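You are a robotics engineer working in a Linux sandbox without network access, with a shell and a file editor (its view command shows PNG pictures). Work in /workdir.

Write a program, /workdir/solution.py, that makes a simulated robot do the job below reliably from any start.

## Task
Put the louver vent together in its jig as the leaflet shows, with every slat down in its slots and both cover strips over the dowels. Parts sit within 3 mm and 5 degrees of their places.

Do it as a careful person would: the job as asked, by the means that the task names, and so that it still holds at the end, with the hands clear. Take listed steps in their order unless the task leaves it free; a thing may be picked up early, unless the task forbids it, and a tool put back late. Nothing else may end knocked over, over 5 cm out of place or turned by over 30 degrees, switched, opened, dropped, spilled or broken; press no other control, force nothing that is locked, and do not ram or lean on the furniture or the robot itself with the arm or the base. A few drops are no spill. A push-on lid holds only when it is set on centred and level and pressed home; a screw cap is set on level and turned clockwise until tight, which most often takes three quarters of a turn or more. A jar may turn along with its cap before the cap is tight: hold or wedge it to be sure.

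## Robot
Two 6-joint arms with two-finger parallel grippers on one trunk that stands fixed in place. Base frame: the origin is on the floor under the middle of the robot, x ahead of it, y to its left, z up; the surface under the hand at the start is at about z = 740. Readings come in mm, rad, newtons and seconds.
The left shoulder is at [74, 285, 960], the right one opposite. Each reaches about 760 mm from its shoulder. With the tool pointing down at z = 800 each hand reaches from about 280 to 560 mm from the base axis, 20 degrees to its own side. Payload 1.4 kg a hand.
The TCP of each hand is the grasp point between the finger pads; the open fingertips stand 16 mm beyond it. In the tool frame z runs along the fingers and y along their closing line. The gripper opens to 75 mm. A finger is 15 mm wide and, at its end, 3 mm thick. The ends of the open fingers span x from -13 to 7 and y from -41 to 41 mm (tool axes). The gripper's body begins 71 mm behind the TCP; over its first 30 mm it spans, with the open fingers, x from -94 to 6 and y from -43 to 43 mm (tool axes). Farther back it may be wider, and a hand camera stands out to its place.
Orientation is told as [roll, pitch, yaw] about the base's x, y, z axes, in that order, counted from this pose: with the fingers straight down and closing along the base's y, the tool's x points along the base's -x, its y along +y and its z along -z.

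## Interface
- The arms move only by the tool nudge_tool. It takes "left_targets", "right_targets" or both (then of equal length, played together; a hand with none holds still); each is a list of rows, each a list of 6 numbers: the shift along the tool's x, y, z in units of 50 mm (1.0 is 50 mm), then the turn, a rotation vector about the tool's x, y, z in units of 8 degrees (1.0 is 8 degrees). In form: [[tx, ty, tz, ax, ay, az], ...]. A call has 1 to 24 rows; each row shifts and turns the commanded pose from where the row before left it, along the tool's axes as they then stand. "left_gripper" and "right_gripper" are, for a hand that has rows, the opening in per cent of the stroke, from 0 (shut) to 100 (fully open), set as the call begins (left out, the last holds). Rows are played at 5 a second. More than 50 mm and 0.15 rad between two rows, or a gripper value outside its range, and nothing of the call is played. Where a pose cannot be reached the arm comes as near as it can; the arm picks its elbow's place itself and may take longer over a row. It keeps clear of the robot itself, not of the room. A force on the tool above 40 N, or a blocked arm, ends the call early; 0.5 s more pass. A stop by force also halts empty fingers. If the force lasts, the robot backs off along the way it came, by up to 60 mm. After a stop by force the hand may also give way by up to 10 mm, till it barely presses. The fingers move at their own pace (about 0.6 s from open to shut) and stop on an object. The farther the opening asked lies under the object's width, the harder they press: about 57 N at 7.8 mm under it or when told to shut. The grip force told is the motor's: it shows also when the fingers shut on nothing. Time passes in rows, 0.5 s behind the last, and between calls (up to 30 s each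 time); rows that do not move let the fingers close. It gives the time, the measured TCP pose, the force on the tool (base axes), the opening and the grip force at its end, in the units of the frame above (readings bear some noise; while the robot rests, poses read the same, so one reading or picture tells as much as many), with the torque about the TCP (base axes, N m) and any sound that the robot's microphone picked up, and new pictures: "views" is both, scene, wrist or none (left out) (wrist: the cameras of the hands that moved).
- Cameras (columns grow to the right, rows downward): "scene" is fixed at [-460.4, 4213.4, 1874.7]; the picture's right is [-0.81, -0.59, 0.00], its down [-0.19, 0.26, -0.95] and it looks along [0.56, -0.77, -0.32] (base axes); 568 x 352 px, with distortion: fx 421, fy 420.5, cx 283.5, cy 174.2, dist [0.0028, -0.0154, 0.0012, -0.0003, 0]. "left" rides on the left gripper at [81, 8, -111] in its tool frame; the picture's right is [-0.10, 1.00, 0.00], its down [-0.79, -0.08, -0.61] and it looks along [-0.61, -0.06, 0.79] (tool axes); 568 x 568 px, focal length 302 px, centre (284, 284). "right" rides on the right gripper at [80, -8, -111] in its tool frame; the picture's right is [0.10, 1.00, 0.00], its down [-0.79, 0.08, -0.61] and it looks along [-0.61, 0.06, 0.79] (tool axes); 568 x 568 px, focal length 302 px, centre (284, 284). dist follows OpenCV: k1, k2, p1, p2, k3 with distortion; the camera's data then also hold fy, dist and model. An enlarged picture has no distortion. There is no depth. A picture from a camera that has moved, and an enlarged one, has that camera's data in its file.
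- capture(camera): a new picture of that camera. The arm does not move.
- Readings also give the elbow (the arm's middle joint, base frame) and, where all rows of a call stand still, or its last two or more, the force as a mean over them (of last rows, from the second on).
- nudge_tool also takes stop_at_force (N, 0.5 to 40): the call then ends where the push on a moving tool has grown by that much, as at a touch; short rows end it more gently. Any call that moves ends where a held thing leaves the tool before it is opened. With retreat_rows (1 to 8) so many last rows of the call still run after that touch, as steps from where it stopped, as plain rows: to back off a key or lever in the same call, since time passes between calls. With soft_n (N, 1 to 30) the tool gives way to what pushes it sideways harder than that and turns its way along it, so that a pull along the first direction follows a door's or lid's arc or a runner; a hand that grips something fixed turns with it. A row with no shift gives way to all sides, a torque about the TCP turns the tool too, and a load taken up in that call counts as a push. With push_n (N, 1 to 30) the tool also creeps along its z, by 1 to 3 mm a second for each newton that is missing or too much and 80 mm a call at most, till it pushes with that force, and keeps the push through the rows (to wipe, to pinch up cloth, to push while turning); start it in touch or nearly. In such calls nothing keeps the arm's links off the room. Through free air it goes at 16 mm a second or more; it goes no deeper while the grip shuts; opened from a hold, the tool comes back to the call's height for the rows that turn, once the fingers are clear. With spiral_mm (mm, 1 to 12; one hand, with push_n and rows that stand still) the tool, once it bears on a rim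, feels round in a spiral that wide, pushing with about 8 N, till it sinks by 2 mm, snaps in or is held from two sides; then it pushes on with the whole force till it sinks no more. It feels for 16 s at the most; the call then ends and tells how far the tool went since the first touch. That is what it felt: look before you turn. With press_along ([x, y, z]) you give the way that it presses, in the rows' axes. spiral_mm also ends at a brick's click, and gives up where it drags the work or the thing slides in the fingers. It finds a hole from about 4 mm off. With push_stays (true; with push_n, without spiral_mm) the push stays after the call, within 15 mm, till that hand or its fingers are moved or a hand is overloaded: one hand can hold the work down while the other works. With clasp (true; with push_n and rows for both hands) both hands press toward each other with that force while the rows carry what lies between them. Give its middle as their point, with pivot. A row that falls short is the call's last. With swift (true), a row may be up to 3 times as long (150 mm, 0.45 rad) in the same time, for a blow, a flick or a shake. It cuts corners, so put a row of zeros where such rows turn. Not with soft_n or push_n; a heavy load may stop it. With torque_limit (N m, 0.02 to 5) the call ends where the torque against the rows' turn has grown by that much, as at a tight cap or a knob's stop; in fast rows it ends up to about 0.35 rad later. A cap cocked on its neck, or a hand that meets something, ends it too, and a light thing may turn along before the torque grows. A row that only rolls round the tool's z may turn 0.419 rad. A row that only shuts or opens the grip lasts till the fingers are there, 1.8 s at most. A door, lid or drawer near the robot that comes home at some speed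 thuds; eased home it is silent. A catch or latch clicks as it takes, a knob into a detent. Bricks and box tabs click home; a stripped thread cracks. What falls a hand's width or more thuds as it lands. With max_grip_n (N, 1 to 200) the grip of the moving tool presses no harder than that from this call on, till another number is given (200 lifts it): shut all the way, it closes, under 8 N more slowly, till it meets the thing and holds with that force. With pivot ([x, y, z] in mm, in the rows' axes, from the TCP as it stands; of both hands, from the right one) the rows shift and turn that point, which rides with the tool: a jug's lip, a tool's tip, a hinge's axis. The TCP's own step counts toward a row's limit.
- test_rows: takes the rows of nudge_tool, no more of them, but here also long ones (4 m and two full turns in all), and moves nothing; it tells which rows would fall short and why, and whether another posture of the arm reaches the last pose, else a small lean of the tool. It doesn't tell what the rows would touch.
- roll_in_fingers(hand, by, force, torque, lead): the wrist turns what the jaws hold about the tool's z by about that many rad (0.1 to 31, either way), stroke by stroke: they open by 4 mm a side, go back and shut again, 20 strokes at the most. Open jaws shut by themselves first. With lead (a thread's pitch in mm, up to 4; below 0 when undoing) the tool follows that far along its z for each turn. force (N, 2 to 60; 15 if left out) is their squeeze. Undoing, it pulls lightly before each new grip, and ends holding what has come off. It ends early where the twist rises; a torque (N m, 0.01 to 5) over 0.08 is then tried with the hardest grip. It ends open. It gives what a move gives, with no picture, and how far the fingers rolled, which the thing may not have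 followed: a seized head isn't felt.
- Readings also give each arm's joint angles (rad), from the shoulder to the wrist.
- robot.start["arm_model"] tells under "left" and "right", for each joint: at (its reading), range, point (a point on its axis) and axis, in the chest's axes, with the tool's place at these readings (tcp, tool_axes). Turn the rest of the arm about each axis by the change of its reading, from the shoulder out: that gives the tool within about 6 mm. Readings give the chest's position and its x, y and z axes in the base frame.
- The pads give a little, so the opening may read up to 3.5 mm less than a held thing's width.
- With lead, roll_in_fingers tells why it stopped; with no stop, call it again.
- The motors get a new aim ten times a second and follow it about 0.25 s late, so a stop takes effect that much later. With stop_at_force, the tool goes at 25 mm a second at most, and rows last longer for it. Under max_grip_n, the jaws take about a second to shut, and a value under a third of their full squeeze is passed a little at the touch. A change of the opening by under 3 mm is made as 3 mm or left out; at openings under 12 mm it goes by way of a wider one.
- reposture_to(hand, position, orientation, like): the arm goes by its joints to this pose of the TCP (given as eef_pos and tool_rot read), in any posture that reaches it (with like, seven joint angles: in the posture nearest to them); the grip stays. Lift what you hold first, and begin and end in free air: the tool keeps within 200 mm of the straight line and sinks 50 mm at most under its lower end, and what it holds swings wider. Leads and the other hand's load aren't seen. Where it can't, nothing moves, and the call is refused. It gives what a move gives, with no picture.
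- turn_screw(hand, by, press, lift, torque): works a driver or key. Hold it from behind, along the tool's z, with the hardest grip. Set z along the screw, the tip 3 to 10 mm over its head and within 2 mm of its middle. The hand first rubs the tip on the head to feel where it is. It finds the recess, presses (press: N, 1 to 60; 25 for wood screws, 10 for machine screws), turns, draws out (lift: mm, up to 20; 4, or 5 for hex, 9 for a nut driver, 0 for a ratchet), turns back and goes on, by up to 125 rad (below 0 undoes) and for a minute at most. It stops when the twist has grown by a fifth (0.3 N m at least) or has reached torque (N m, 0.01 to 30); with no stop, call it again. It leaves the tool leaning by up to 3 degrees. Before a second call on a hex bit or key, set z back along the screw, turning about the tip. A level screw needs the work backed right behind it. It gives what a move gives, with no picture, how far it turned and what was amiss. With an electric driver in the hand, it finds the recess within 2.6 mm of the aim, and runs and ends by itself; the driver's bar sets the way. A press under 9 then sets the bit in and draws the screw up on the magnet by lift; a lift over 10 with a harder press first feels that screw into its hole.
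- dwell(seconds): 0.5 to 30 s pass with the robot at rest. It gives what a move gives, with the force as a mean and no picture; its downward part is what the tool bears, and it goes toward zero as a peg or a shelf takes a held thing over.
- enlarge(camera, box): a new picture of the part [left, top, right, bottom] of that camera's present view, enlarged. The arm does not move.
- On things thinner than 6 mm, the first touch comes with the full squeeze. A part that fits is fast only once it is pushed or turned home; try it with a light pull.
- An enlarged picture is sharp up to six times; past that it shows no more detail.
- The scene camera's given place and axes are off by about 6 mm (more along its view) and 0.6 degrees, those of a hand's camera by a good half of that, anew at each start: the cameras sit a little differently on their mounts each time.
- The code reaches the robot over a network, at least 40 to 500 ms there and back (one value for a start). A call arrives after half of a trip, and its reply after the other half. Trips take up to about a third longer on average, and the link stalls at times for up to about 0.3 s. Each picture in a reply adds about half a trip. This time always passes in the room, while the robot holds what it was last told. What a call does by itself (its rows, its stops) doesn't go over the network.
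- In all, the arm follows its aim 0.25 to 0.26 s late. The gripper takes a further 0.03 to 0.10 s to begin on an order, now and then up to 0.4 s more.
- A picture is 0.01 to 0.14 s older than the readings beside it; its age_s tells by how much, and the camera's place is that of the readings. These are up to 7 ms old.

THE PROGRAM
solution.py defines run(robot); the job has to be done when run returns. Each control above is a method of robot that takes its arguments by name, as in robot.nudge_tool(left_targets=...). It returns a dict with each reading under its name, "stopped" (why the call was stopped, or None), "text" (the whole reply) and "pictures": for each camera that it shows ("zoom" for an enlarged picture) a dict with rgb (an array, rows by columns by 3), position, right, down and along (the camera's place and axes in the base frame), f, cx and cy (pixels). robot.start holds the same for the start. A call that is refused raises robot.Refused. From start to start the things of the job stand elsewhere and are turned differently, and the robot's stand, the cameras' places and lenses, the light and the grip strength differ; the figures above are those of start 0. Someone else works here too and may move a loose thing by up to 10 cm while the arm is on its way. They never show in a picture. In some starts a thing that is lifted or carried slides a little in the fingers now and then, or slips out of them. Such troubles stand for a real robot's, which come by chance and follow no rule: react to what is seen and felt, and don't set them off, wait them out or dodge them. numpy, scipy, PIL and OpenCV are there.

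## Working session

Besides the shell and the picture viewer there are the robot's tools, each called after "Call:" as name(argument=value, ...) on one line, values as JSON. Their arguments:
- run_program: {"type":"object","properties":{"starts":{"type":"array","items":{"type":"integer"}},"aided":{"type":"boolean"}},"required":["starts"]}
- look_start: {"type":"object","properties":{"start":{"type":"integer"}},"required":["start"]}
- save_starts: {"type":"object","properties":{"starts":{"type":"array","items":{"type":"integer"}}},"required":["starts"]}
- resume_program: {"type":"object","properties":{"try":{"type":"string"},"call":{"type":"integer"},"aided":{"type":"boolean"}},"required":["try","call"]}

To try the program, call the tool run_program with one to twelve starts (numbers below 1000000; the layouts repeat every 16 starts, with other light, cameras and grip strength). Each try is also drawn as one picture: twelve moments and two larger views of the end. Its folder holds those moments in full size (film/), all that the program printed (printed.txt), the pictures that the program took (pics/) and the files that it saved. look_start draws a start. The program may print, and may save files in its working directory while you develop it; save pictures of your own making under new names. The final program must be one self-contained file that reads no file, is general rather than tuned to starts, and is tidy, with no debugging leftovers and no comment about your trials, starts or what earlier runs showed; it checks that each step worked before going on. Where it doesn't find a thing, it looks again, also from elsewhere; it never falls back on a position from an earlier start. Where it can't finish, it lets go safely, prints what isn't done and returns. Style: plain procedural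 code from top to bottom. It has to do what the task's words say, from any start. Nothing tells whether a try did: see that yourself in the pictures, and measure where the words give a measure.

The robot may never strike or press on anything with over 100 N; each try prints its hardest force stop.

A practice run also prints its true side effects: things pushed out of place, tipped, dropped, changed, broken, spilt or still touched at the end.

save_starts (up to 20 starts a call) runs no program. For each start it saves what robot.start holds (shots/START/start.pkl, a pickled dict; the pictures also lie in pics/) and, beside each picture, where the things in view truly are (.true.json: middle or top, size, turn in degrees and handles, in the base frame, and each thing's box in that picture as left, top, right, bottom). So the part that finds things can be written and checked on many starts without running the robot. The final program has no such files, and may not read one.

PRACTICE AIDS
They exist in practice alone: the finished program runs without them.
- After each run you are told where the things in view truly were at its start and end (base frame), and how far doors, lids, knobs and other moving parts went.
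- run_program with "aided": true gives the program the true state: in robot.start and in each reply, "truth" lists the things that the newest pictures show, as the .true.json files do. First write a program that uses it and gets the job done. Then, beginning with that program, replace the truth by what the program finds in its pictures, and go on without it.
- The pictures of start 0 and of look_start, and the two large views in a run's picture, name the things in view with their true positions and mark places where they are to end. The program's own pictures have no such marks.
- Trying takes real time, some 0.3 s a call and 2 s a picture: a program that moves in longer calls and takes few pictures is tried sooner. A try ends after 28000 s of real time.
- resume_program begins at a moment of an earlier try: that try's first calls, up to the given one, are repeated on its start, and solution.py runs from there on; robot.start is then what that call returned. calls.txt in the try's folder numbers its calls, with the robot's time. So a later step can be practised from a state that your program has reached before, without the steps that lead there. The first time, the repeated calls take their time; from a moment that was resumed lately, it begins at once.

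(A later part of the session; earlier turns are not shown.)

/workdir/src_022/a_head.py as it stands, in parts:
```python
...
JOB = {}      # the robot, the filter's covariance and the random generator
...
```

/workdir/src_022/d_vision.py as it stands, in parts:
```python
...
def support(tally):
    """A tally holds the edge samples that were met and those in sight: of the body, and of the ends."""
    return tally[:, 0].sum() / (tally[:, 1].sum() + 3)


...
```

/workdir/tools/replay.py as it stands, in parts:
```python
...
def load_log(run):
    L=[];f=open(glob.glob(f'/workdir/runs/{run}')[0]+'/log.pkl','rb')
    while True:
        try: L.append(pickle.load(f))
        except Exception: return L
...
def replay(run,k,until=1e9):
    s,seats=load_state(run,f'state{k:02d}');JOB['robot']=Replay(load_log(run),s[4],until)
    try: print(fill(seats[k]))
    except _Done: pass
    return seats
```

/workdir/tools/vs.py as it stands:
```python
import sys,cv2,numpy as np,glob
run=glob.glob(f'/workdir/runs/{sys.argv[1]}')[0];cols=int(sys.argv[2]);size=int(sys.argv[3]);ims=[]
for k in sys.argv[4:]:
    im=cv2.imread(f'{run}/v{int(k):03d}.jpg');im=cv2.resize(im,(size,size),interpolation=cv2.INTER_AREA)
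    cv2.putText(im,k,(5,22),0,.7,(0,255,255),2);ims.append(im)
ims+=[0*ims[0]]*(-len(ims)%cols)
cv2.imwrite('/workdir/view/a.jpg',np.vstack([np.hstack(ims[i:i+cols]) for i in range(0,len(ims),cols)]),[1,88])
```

```bash
cd /workdir; cat tools/replay.py tools/dev.py tools/build.sh tools/drops.py
```

```text
# exec after dev.py:  replay(run, state, calls=None) runs fill() from a saved state on the logged replies
import pickle
class _Done(BaseException): pass
def load_log(run):
    L=[];f=open(glob.glob(f'/workdir/runs/{run}')[0]+'/log.pkl','rb')
    while True:
        try: L.append(pickle.load(f))
        except Exception: return L
def decode(q):
    q=dict(q)
    if q.get('pictures'): q['pictures']={c:dict(p,rgb=cv2.imdecode(p['rgb'],1)) for c,p in q['pictures'].items()}
    return q
class Replay:
    replay=True
    class Refused(Exception): pass
    def __init__(s,L,at,until): s.L=L;s.at=at;s.until=until;s.start=decode(L[0][2])
    def __getattr__(s,n):
        def f(**k):
            s.at+=1
            if s.at>=len(s.L) or s.at>s.until or s.L[s.at][0]!=n: print('replay ends at',s.at,n);raise _Done()
            return decode(s.L[s.at][2])
        return f
def load_state(run,name):
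    build_models();s=pickle.load(open(glob.glob(f'/workdir/runs/{run}')[0]+f'/{name}.pkl','rb'))
    restore(s[0]);JOB.update(reply=s[1],rng=s[2],seated=s[3],eyes=[],setbacks=[],missed=[],shyness=0);JOB['bench']=s[7] if len(s)>7 else ConvexHull(np.vstack([marks(n) for n in things()])[:,:2]).equations;seats=list_seats()
    for seat,n in zip(seats,s[3]): seat['name']=n
    return s,seats
def replay(run,k,until=1e9):
    s,seats=load_state(run,f'state{k:02d}');JOB['robot']=Replay(load_log(run),s[4],until)
    try: print(fill(seats[k]))
    except _Done: pass
    return seats
import os,sys,glob,pickle,time
os.environ['OMP_NUM_THREADS']=os.environ['OPENBLAS_NUM_THREADS']='1'
for _f in sorted(glob.glob('/workdir/src/*.py')): exec(compile(open(_f).read(),_f,'exec'))
np.set_printoptions(precision=2,suppress=True,linewidth=190)
def rgb_of(v): return np.clip(np.exp(v['log'])-12,0,255).astype(np.uint8)
def draw(v,names=None,scale=1,gamma=.8,fingers=False):
    im=(255*(rgb_of(v)[...,::-1]/255.)**gamma).astype(np.uint8)
    im=cv2.resize(im,None,fx=scale,fy=scale,interpolation=cv2.INTER_CUBIC);C=pose(v['hand']+' camera');B=bodies_in_room(v['hand'])
    L=[(NODE[n]['kind'],pose(n),B) for n in (things() if names is None else names)]
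    if fingers: L+=[(k,pose(v['hand'])@o,[]) for k,o in finger_offsets(ARM[v['hand']]['width']).items()]
    for k,T,B in L:
        e,uv,n,J=visible_edges(v,C,k,T,B)
        for p,q in zip((uv+.5)*scale-.5,n):
            t=np.array([q[1],-q[0]])*1.2*scale
            cv2.line(im,tuple(((p-t)*16).astype(int).tolist()),tuple(((p+t)*16).astype(int).tolist()),(0,255,0),1,cv2.LINE_AA,4)
    return im[::-1,::-1]
def sheet(ims,cols,path='/workdir/view/a.jpg',scale=1):
    ims=[cv2.resize(np.ascontiguousarray(i),None,fx=scale,fy=scale,interpolation=cv2.INTER_AREA) for i in ims]
    ims+=[0*ims[0]]*(-len(ims)%cols)
    cv2.imwrite(path,np.vstack([np.hstack(ims[i:i+cols]) for i in range(0,len(ims),cols)]),[1,88])
def load_survey(run):
    L=pickle.load(open(f'/workdir/runs/{run}/log.pkl','rb'));NODE.clear();ARM.clear();build_models();start_filter(L[0]);V=[]
    for r in L[1:]:
        take_reading(r)
        for h,p in (r.get('pictures') or {}).items(): V.append(make_view(h,p))
    return L,V
def truth_of(L):
    T={}
    for r in L:
        tr=r.get('truth') or []
        for t in (tr['things'] if isinstance(tr,dict) else tr): T[(t['name'],tuple(t['centre']))]=t
    return list(T.values())
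def miss(name,TR):
    key=NODE[name]['kind'].split()[-1];c=[t for t in TR if t['name'].endswith(key)]
    if not c: return np.full(2,np.nan)
    d=[pose(name)[:2,3]-t['centre'][:2] for t in c];return min(d,key=np.linalg.norm)
def ortho(v,T,P):
    return sample(rgb_of(v),project(v,put(inv(pose(v['hand']+' camera'))@T,P.reshape(-1,3))).reshape(P.shape[:2]+(2,)))[...,::-1].copy()
def full_survey(run):
    L,V=load_survey(run);sight_jig(V[0]);sight_jig(V[7])
    for v in V: measure_all(v)
    list_things();o=[]
    for n in ('comb','near stile','far stile','strip 1','strip 2','rail 1','rail 2','block','leaflet'):
        find(n,V,least=.3);o.append(JOB['score'][0])
        if n=='far stile': tell_stiles_apart(V)
    return L,V,np.array(o)
#!/bin/bash
# build.sh [stop_after|None|clean] [RUN STATE] [extra.py]
cd /workdir; cat src/*.py > solution.py
if [ "$1" != clean ]; then echo "STOP_AFTER=${1:-None}" >> solution.py
 if [ -n "$2" ]; then echo "RESUME='/workdir/runs/$2/$3.pkl'" >> solution.py; python3 -c "import pickle;print('call',pickle.load(open('runs/$2/$3.pkl','rb'))[4])" 2>/dev/null; fi
 cat tools/trace.py >> solution.py; [ -n "$4" ] && cat $4 >> solution.py; fi
python3 -m py_compile solution.py && wc -l solution.py
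# development only: lets a carried part fall now and then, to practise the recovery
_play,_DR=play,dict(rng=None,done={})
def play(hand,commands,width=None,**o):
    import inspect
    _DR['rng']=_DR['rng'] or np.random.default_rng(int(abs(JOB['reply']['left_eef_pos'][0])*1000)+TR['calls']);R=_DR['rng']
    name=ARM[hand]['holds'];st=[f.function for f in inspect.stack(0)[1:6]]
    if name and not _DR['done'].get(name) and len(commands)>5 and ('go' in st or 'take' in st or 'settle' in st) and 'drive_again' not in st:
        if R.random()<DROP[NODE[name]['kind'].split()[-1]]*(1 if 'go' in st else 0.3):
            _DR['done'][name]=1;n=int(R.integers(3,len(commands)));_play(hand,commands[:n],width,**o)
            note('  DROP',name,st[:4],pose(name)[:3,3]);_play(hand,[ARM[hand]['command']]*5,ARM[hand]['width']+14);_play(hand,[ARM[hand]['command']]*6,0);return False
    return _play(hand,commands,width,**o)
DROP=dict(stile=.25,rail=.2,dowel=.15,slat=.18,strip=.4)
```

```bash
cd /workdir; cat > /tmp/r1.py <<'E'
exec(open('tools/dev.py').read()); exec(open('tools/replay.py').read())
_reg=register;_fe=fit_edges
def fit_edges(view,C,kind,T,prior,bodies):
    r=_fe(view,C,kind,T,prior,bodies)
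    if kind=='room' and r: print(JOB['robot'].at,view['hand'],'room',r['tally'].sum(0).round(),round(support(r['tally']),2),r['twist'][:3],np.degrees(r['twist'][3:]))
    return r
_ma=measure_all
def measure_all(view,names=None):
    r=_ma(view,names)
    if names and len(names)>1: print('     ',{k[:9]:(round(support(v),2),int(v[:,1].sum())) for k,v in r.items() if v[:,1].sum()>15})
    return r
replay('022_start212',8,650)
E
python3 /tmp/r1.py
```

```text
476 left room [110. 146.] 0.74 [ 0.36  0.3  -0.43] [-0.09  0.25 -0.18]
      {'slat 2': (np.float64(0.74), 35), 'slat 3': (np.float64(0.72), 46), 'slat 4': (np.float64(0.72), 45), 'slat 5': (np.float64(0.74), 43), 'slat 6': (np.float64(0.74), 34), 'slat 7': (np.float64(0.63), 25), 'slat 8': (np.float64(0.47), 16)}
477 left room [62. 76.] 0.79 [-0.13 -0.34 -0.12] [ 0.02 -0.02  0.04]
      {'slat 2': (np.float64(0.8), 36), 'slat 3': (np.float64(0.8), 46), 'slat 4': (np.float64(0.73), 31)}
481 left room [ 58. 118.] 0.48 [-1.04  1.84  4.38] [ 0.92 -0.03  0.21]
      {'jig': (np.float64(0.61), 17), 'rail 2': (np.float64(0.44), 16), 'slat 4': (np.float64(0.45), 22), 'slat 5': (np.float64(0.48), 18), 'slat 3': (np.float64(0.4), 29), 'slat 6': (np.float64(0.43), 17), 'slat 2': (np.float64(0.37), 49)}
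482 left room [ 52. 115.] 0.45 [-1.87  1.09  0.05] [ 0.03 -0.23  0.62]
      {'slat 3': (np.float64(0.41), 29), 'slat 2': (np.float64(0.41), 50), 'slat 4': (np.float64(0.46), 22), 'slat 5': (np.float64(0.49), 19), 'slat 6': (np.float64(0.37), 16)}
499 right room [212. 261.] 0.8 [-2.28  1.73  0.52] [0.04 0.17 0.06]
      {'jig': (np.float64(0.81), 64), 'far stile': (np.float64(0.81), 175), 'near stil': (np.float64(0.89), 136), 'strip 2': (np.float64(0.68), 42), 'rail 1': (np.float64(0.6), 24), 'rail 2': (np.float64(0.69), 78), 'dowel 2': (np.float64(0.66), 18), 'dowel 1': (np.float64(0.62), 18), 'dowel 3': (np.float64(0.67), 22)}
500 right room [155. 187.] 0.82 [ 0.05  0.19 -0.28] [0.1  0.05 0.02]
      {'jig': (np.float64(0.63), 31), 'near stil': (np.float64(0.91), 101), 'far stile': (np.float64(0.8), 112), 'strip 2': (np.float64(0.76), 42), 'rail 1': (np.float64(0.64), 24), 'dowel 1': (np.float64(0.67), 18)}
502 left room [128. 185.] 0.68 [ 0.82 -0.44  0.37] [-0.34  0.15 -0.01]
      {'far stile': (np.float64(0.59), 57), 'strip 2': (np.float64(0.64), 96), 'rail 1': (np.float64(0.7), 54), 'near stil': (np.float64(0.78), 39), 'strip 1': (np.float64(0.67), 54), 'dowel 4': (np.float64(0.37), 18)}
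511 right room [201. 258.] 0.77 [-0.   -0.22  0.15] [-0.09  0.01  0.01]
      {'jig': (np.float64(0.81), 52), 'far stile': (np.float64(0.82), 184), 'near stil': (np.float64(0.91), 103), 'strip 2': (np.float64(0.53), 59), 'rail 1': (np.float64(0.5), 21), 'rail 2': (np.float64(0.67), 78), 'dowel 4': (np.float64(0.45), 18), 'dowel 2': (np.float64(0.71), 18), 'dowel 3': (np.float64(0.71), 22)}
512 right room [130. 164.] 0.77 [ 0.    0.38 -0.3 ] [0.05 0.05 0.02]
      {'jig': (np.float64(0.59), 19), 'near stil': (np.float64(0.92), 69), 'far stile': (np.float64(0.8), 113), 'strip 2': (np.float64(0.55), 51), 'rail 1': (np.float64(0.63), 21), 'dowel 4': (np.float64(0.33), 18)}
523 left room [211. 461.] 0.46 [-0.3  -0.49 -0.34] [0.64 0.76 0.01]
      {'jig': (np.float64(0.5), 126), 'near stil': (np.float64(0.56), 144), 'far stile': (np.float64(0.28), 159), 'rail 2': (np.float64(0.23), 91), 'rail 1': (np.float64(0.4), 91), 'strip 2': (np.float64(0.59), 45), 'slat 8': (np.float64(0.64), 42), 'slat 7': (np.float64(0.65), 38), 'slat 6': (np.float64(0.63), 34), 'slat 5': (np.float64(0.62), 31), 'slat 4': (np.float64(0.57), 28), 'slat 3': (np.float64(0.53), 24), 'dowel 4': (np.float64(0.24), 18), 'dowel 2': (np.float64(0.14), 18), 'slat 2': (np.float64(0.59), 20), 'dowel 3': (np.float64(0.06), 21), 'dowel 1': (np.float64(0.25), 23)}
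replay ends at 526 nudge_tool
```

```bash
cd /workdir; cat tools/tm.py; python3 tools/tm.py 022_start212 stile,rail 490 720 1.2; python3 tools/vs.py 022_start212 2 840 124 125 132 146
```

```text
# tm.py RUN names lo hi : prints when things of these names truly stood somewhere new
exec(open('tools/dev.py').read()); exec(open('tools/replay.py').read())
import sys
L=load_log(sys.argv[1]);seen={}
pat=sys.argv[2].split(',');lo=int(sys.argv[3]);hi=int(sys.argv[4]);tol=float(sys.argv[5]) if len(sys.argv)>5 else 2.5;n=0
for i,(_,k,q) in enumerate(L):
    for t in q.get('truth') or []:
        if any(p in t['name'] for p in pat):
            c=np.r_[t.get('centre',t.get('top')),t.get('yaw',0),t.get('tilt',0)];S=seen.setdefault(t['name'],[])
            if not S or np.abs(np.array(S)-c).max(1).min()>tol:
                S.append(c)
                if lo<=i<=hi and n<40: n+=1;print(i,t['name'],c.round().tolist())
518 short rail [509.0, -37.0, 787.0, 1.0, 3.0]
518 slotted stile [611.0, 114.0, 778.0, -90.0, 2.0]
518 short rail [509.0, 266.0, 774.0, -1.0, 4.0]
592 short rail [509.0, -35.0, 787.0, 0.0, 3.0]
596 short rail [509.0, 267.0, 773.0, -2.0, 6.0]
642 short rail [510.0, -33.0, 787.0, 0.0, 3.0]
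683 slotted stile [611.0, 116.0, 778.0, -90.0, 2.0]
684 short rail [509.0, 268.0, 773.0, -1.0, 3.0]
```

View /workdir/view/a.jpg

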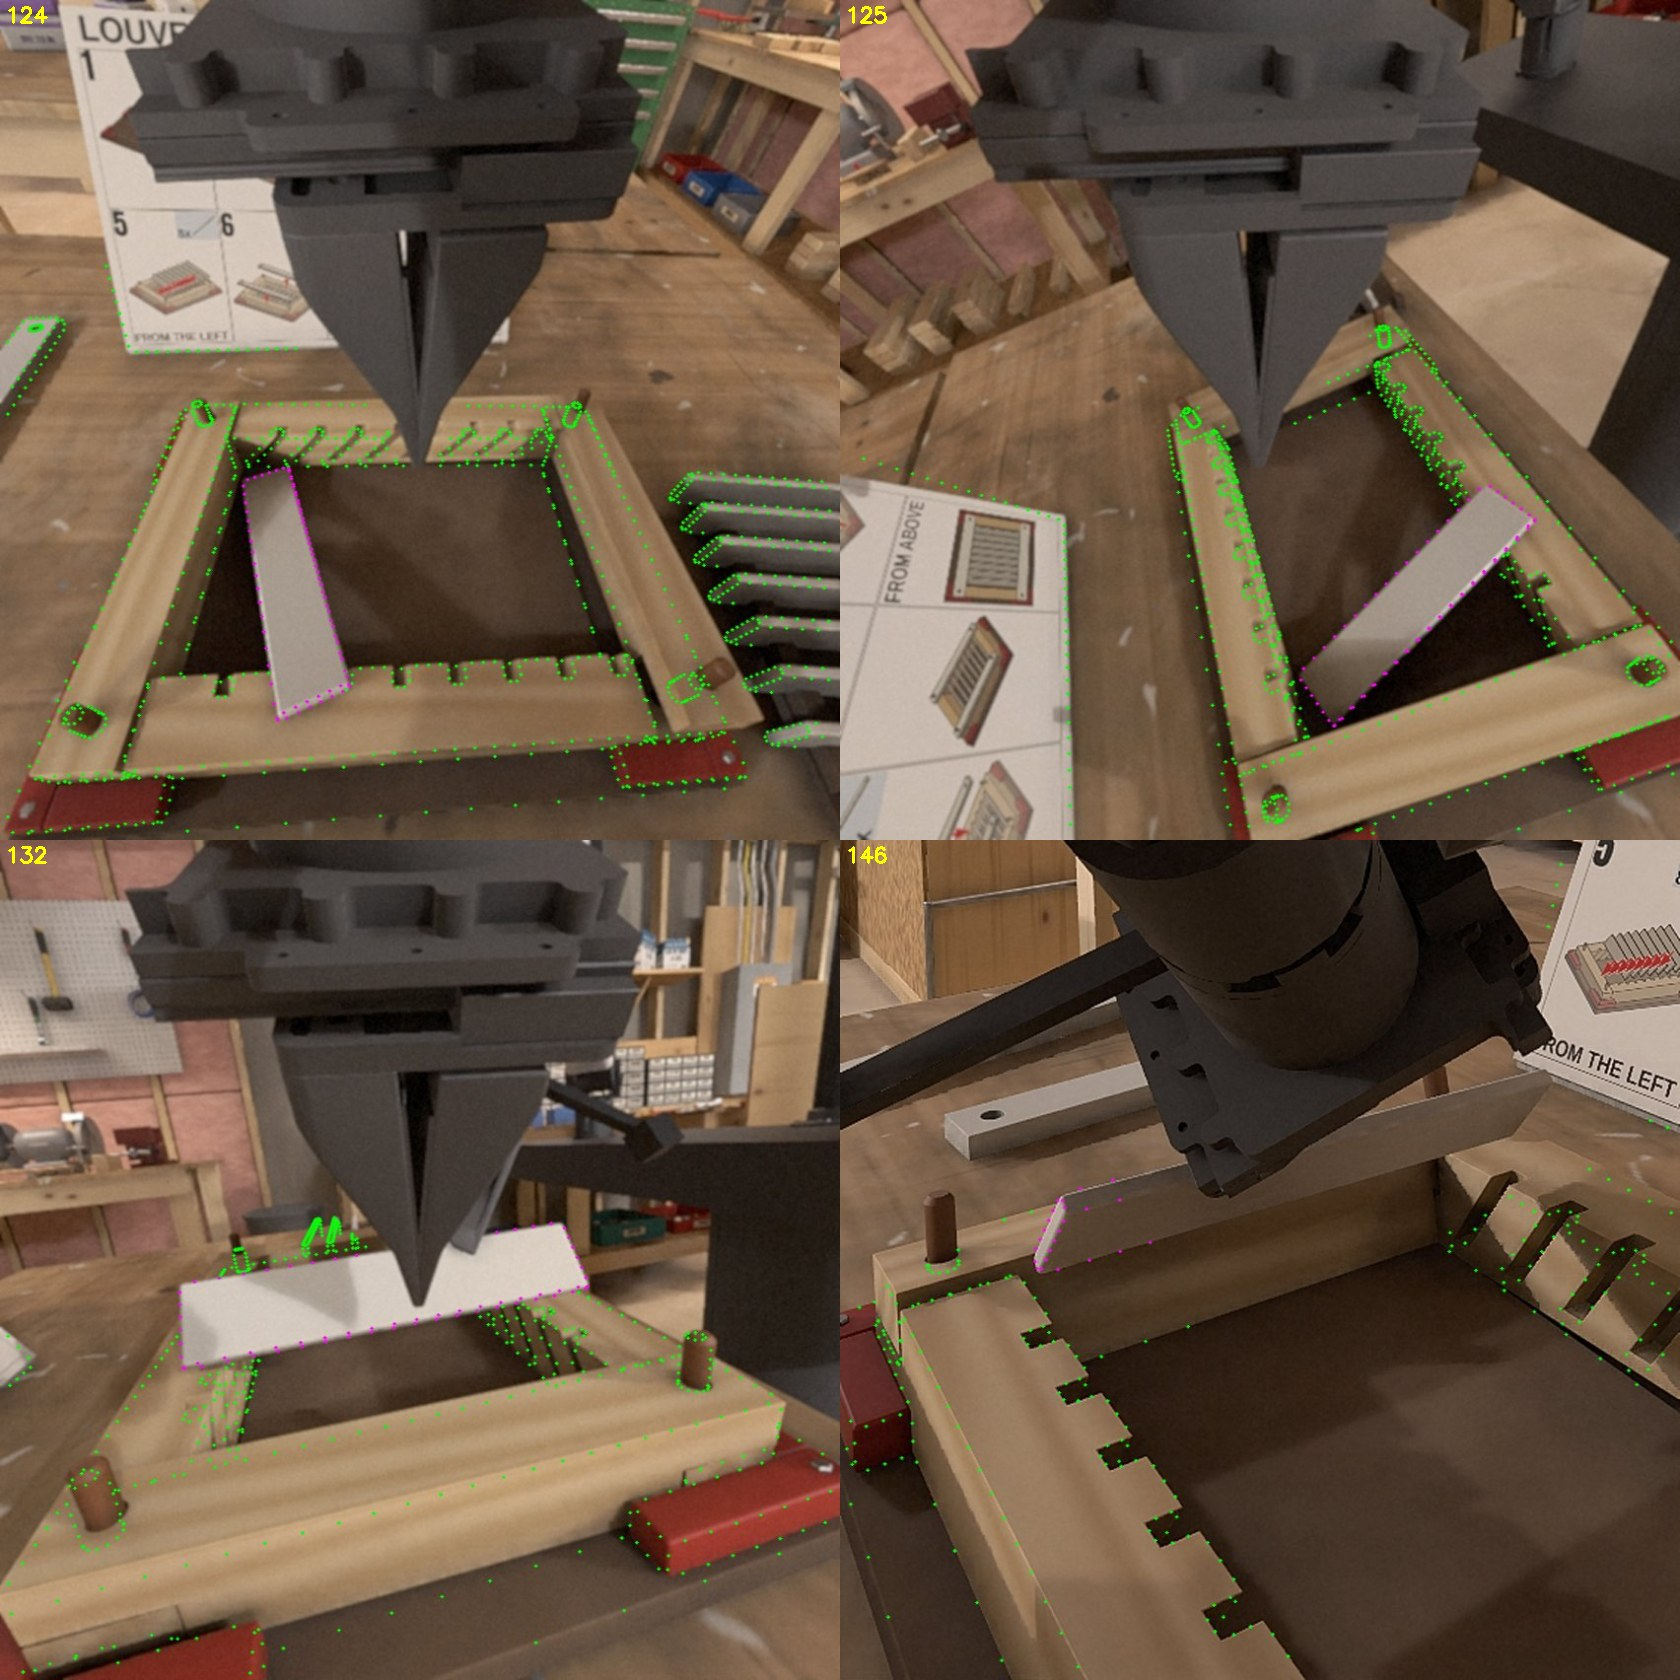

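```bash
cd /workdir; python3 - <<'E'
exec(open('tools/dev.py').read()); exec(open('tools/replay.py').read())
L=load_log('022_start212');last=None
for i,(_,k,q) in enumerate(L):
    if i<505: continue
    r=sorted((t['name'][:7],*np.round(t['centre']).astype(int).tolist(),int(t.get('tilt',0))) for t in q.get('truth') or [] if 'rail' in t['name'] or 'stile' in t['name'])
    if len(r)==4 and (last is None or max(abs(a[3]-b[3]) for a,b in zip(r,last))>=1): print(i,r);last=r
print(i)
for _,k,q in L[::-1]:
    if len(q.get('truth') or [])>14: 
        for t in q['truth']: print(t['name'],t['centre'],t.get('yaw'),t.get('tilt'))
        break
E
awk -F'[][]' '$2>=1030 && $2<=1200' runs/022_start212/trace.txt | cut -c1-150
```

```text
505 [('short r', 509, -29, 771, 0), ('short r', 509, 269, 771, 0), ('slotted', 408, 120, 771, 0), ('slotted', 611, 120, 771, 0)]
518 [('short r', 509, -37, 787, 3), ('short r', 509, 266, 774, 4), ('slotted', 408, 120, 771, 0), ('slotted', 611, 114, 778, 2)]
576 [('short r', 509, -36, 787, 3), ('short r', 510, 267, 773, 4), ('slotted', 408, 121, 771, 0), ('slotted', 611, 114, 778, 2)]
620 [('short r', 509, 268, 773, 6), ('short r', 510, -34, 787, 3), ('slotted', 408, 121, 771, 0), ('slotted', 611, 115, 778, 2)]
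685 [('short r', 509, 270, 771, 0), ('short r', 510, -29, 771, 0), ('slotted', 408, 121, 771, 0), ('slotted', 611, 121, 771, 0)]
1159
slotted stile [408.0, 121.0, 771.0] -90.0 0
short rail [510.0, -29.0, 771.0] 0.0 0
cover strip [408.0, 121.0, 796.0] -90.0 0
slotted stile [611.0, 121.0, 771.0] -90.0 0
short rail [509.0, 270.0, 771.0] 0.0 0
cover strip [610.0, 121.0, 796.0] 90.0 0
louver slat [509.0, 228.0, 772.0] 90.0 132
louver slat [509.0, 197.0, 772.0] -90.0 48
louver slat [509.0, 167.0, 772.0] -90.0 48
louver slat [510.0, 136.0, 772.0] -90.0 48
louver slat [509.0, 106.0, 772.0] -90.0 48
louver slat [510.0, 75.0, 772.0] -90.0 48
louver slat [510.0, 45.0, 772.0] -90.0 48
louver slat [511.0, 14.0, 772.0] -90.0 48
dowel [610.0, 270.0, 781.0] -83.0 2
dowel [409.0, -29.0, 781.0] -75.0 0
[1030]   refit strip 2 True v [240] moved [ 0.2  0.2 -0.   0.1  0.  -0.1] tally [82, 93, 18, 26]
[1036]   grip l 0 -> 32.8 55.2N
[1040]   refit strip 2 True v [241] moved [ 0.4  0.2 -2.3  0.1 -0.1 -0. ] tally [38, 58, 0, 0]
[1041] LEG strip 2 left cost 5.7 tip [-23.2  -0.2   2.8] z [0.57, -0.0, -0.82] lift 8.9 rel 49
[1041]   park ['right']
[1043] SETBACK in go : there is no free way
[1044] LEG strip 2 left cost 6.7 tip [-23.2  -0.2   2.8] z [0.57, -0.0, -0.82] lift 8.9 rel 49
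[1044]   park ['right']
[1044] SETBACK in go : there is no free way
[1045] LEG strip 2 left cost 9.7 tip [-23.2  -0.2   2.8] z [0.57, -0.0, -0.82] lift 8.9 rel 49
[1045]   park ['right']
[1045] SETBACK in go : there is no free way
[1046] LEG strip 2 left cost 14.5 tip [-23.2  -0.2   2.8] z [0.57, -0.0, -0.82] stop [657.2 447.4 746. ] aloft False
[1051]   refit strip 2 True v [242] moved [-0.6 -0.  -0.3 -0.5  0.3 -0. ] tally [81, 98, 18, 24]
[1054]   settle l 3 [-0.3 -0.3 -0.9 -0.1  0.1  0.1]
[1056]   grip l 51 -> 51.1 0.1N
[1058]   off [-212.1  204.6  -51.2 -418.5 -105.4  -51.9] F 
[1058] LEG strip 1 left cost 7.2 tip [-22.9   0.    0.5] z [0.57, 0.0, -0.82] open 54 askew 0 lift 8.9 rel 50
[1062]   refit strip 1 True v [244] moved [-0.3  0.4 -0.5  0.   0.1  0. ] tally [51, 60, 0, 0]
[1066]   refit strip 1 True v [245] moved [ 0.1  0.  -0.3  0.1  0.  -0.2] tally [90, 105, 12, 17]
[1070]   settle l 2 [-0.6 -1.  -0.4  0.   0.1  0.2]
[1072]   grip l 0 -> 32.8 56.0N
[1076]   refit strip 1 True v [246] moved [ 0.4  0.1 -0.2  0.1 -0.2 -0.1] tally [39, 58, 0, 0]
[1077]   off [-211.6  204.7  -51.  -417.9 -105.3  -50.1] F 
[1077] LEG strip 1 left cost 5.7 tip [-23.3  -0.2   0.8] z [0.57, -0.0, -0.82] lift 8.9 rel 49
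[1077]   park ['right']
[1084]   settle l 3 [ 2.4 -1.6  1.7  0.3 -0.  -0.1]
[1090]   refit strip 1 True v [247, 248] moved [ 1.2 -0.3 -1.3 -0.7  0.4 -0.2] tally [70, 86, 13, 14] [35, 59, 0, 0]
[1094]   settle l 4 [ 1.   0.5 -1.6 -0.3  0.  -0. ]
[1095]   off [0.  1.  7.6 0.  0.5 7.6] F [-0.6, 0.3, -0.4]
[1096]   off [ 0.2 -0.3 -0.2  0.2 -0.3 -3. ] F [0.6, 0.2, 0.7]
[1097]   off [ 0.5 -0.  -3.4  0.5 -0.7 -3.1] F [2.5, 0.1, 1.2]
[1100]   refit strip 1 True v [249] moved [-0.6  0.1  0.2  0.  -0.1  0. ] tally [62, 84, 14, 15]
[1100]   off [ 0.1  0.3 -4.1  0.1  0.1 -3.4] F [-0.2, 0.7, 0.2]
[1101]   grip l 49 -> 48.8 0.2N
[1107]   refit strip 1 True v [250, 252] moved [ 0.2 -0.2 -0.4 -0.4 -0.  -0.3] tally [78, 97, 14, 15] [42, 57, 0, 0]
[1107]   off [ 0.2  0.6 -0.4  0.2 -1.  -0.4] F 
[1107] SEAT 17 near strip t=3955 cpu=124
[1108] LEG strip 2 left cost 1.8 tip [-22.9   0.    0.5] z [0.57, 0.0, -0.82] open 54 askew 0 lift 0.0 rel 50
[1113]   refit strip 2 True v [254] moved [-0.4  0.3 -0.1  0.   0.1 -0. ] tally [52, 59, 0, 0]
[1116]   refit strip 2 True v [255] moved [ 0.9 -0.3  0.7  0.2 -0.2 -0.1] tally [80, 106, 13, 16]
[1120]   settle l 3 [ 0.1  0.3  0.5  0.  -0.2 -0.1]
[1122]   grip l 0 -> 32.8 56.3N
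[1126]   refit strip 2 True v [256] moved [ 0.1 -0.1 -1.5 -0.  -0.3 -0.4] tally [40, 59, 0, 0]
[1127] LEG strip 2 left cost 0.0 tip [-23.   -0.1   2.1] z [0.57, 0.01, -0.82] lift 0.0 rel 49
[1127]   park ['right']
[1139]   refit strip 2 True v [257, 258] moved [ 0.4 -0.2 -0.5 -0.9  0.5  0.1] tally [80, 99, 12, 14] [43, 59, 0, 0]
[1141]   off [ 0.5 -0.1 14.6  0.5 -0.5 14.6] F [-0.3, 0.8, -0.2]
[1142]   off [-0.1  1.4 -0.8 -0.1  1.7 -0.3] F [-0.1, -0.4, 1.5]
[1145]   refit strip 2 True v [259] moved [ 0.6 -0.   0.2  0.2  0.1 -0.1] tally [66, 86, 16, 17]
[1145]   off [ 0.1  0.6 -0.2  0.1  1.4 -0.3] F [-0.4, -0.1, 0.2]
[1146]   grip l 49 -> 48.8 0.1N
[1152]   refit strip 2 True v [260, 262] moved [ 0.  -0.3 -0.5  0.   0.1 -0.2] tally [74, 95, 13, 16] [50, 58, 0, 0]
[1152]   off [ 0.   0.4 -0.2  0.  -0.9 -0.9] F 
[1154]   park ['left']
[1157]   park ['right']
[1159] END 18 t=4141 cpu=132 rss=488
```

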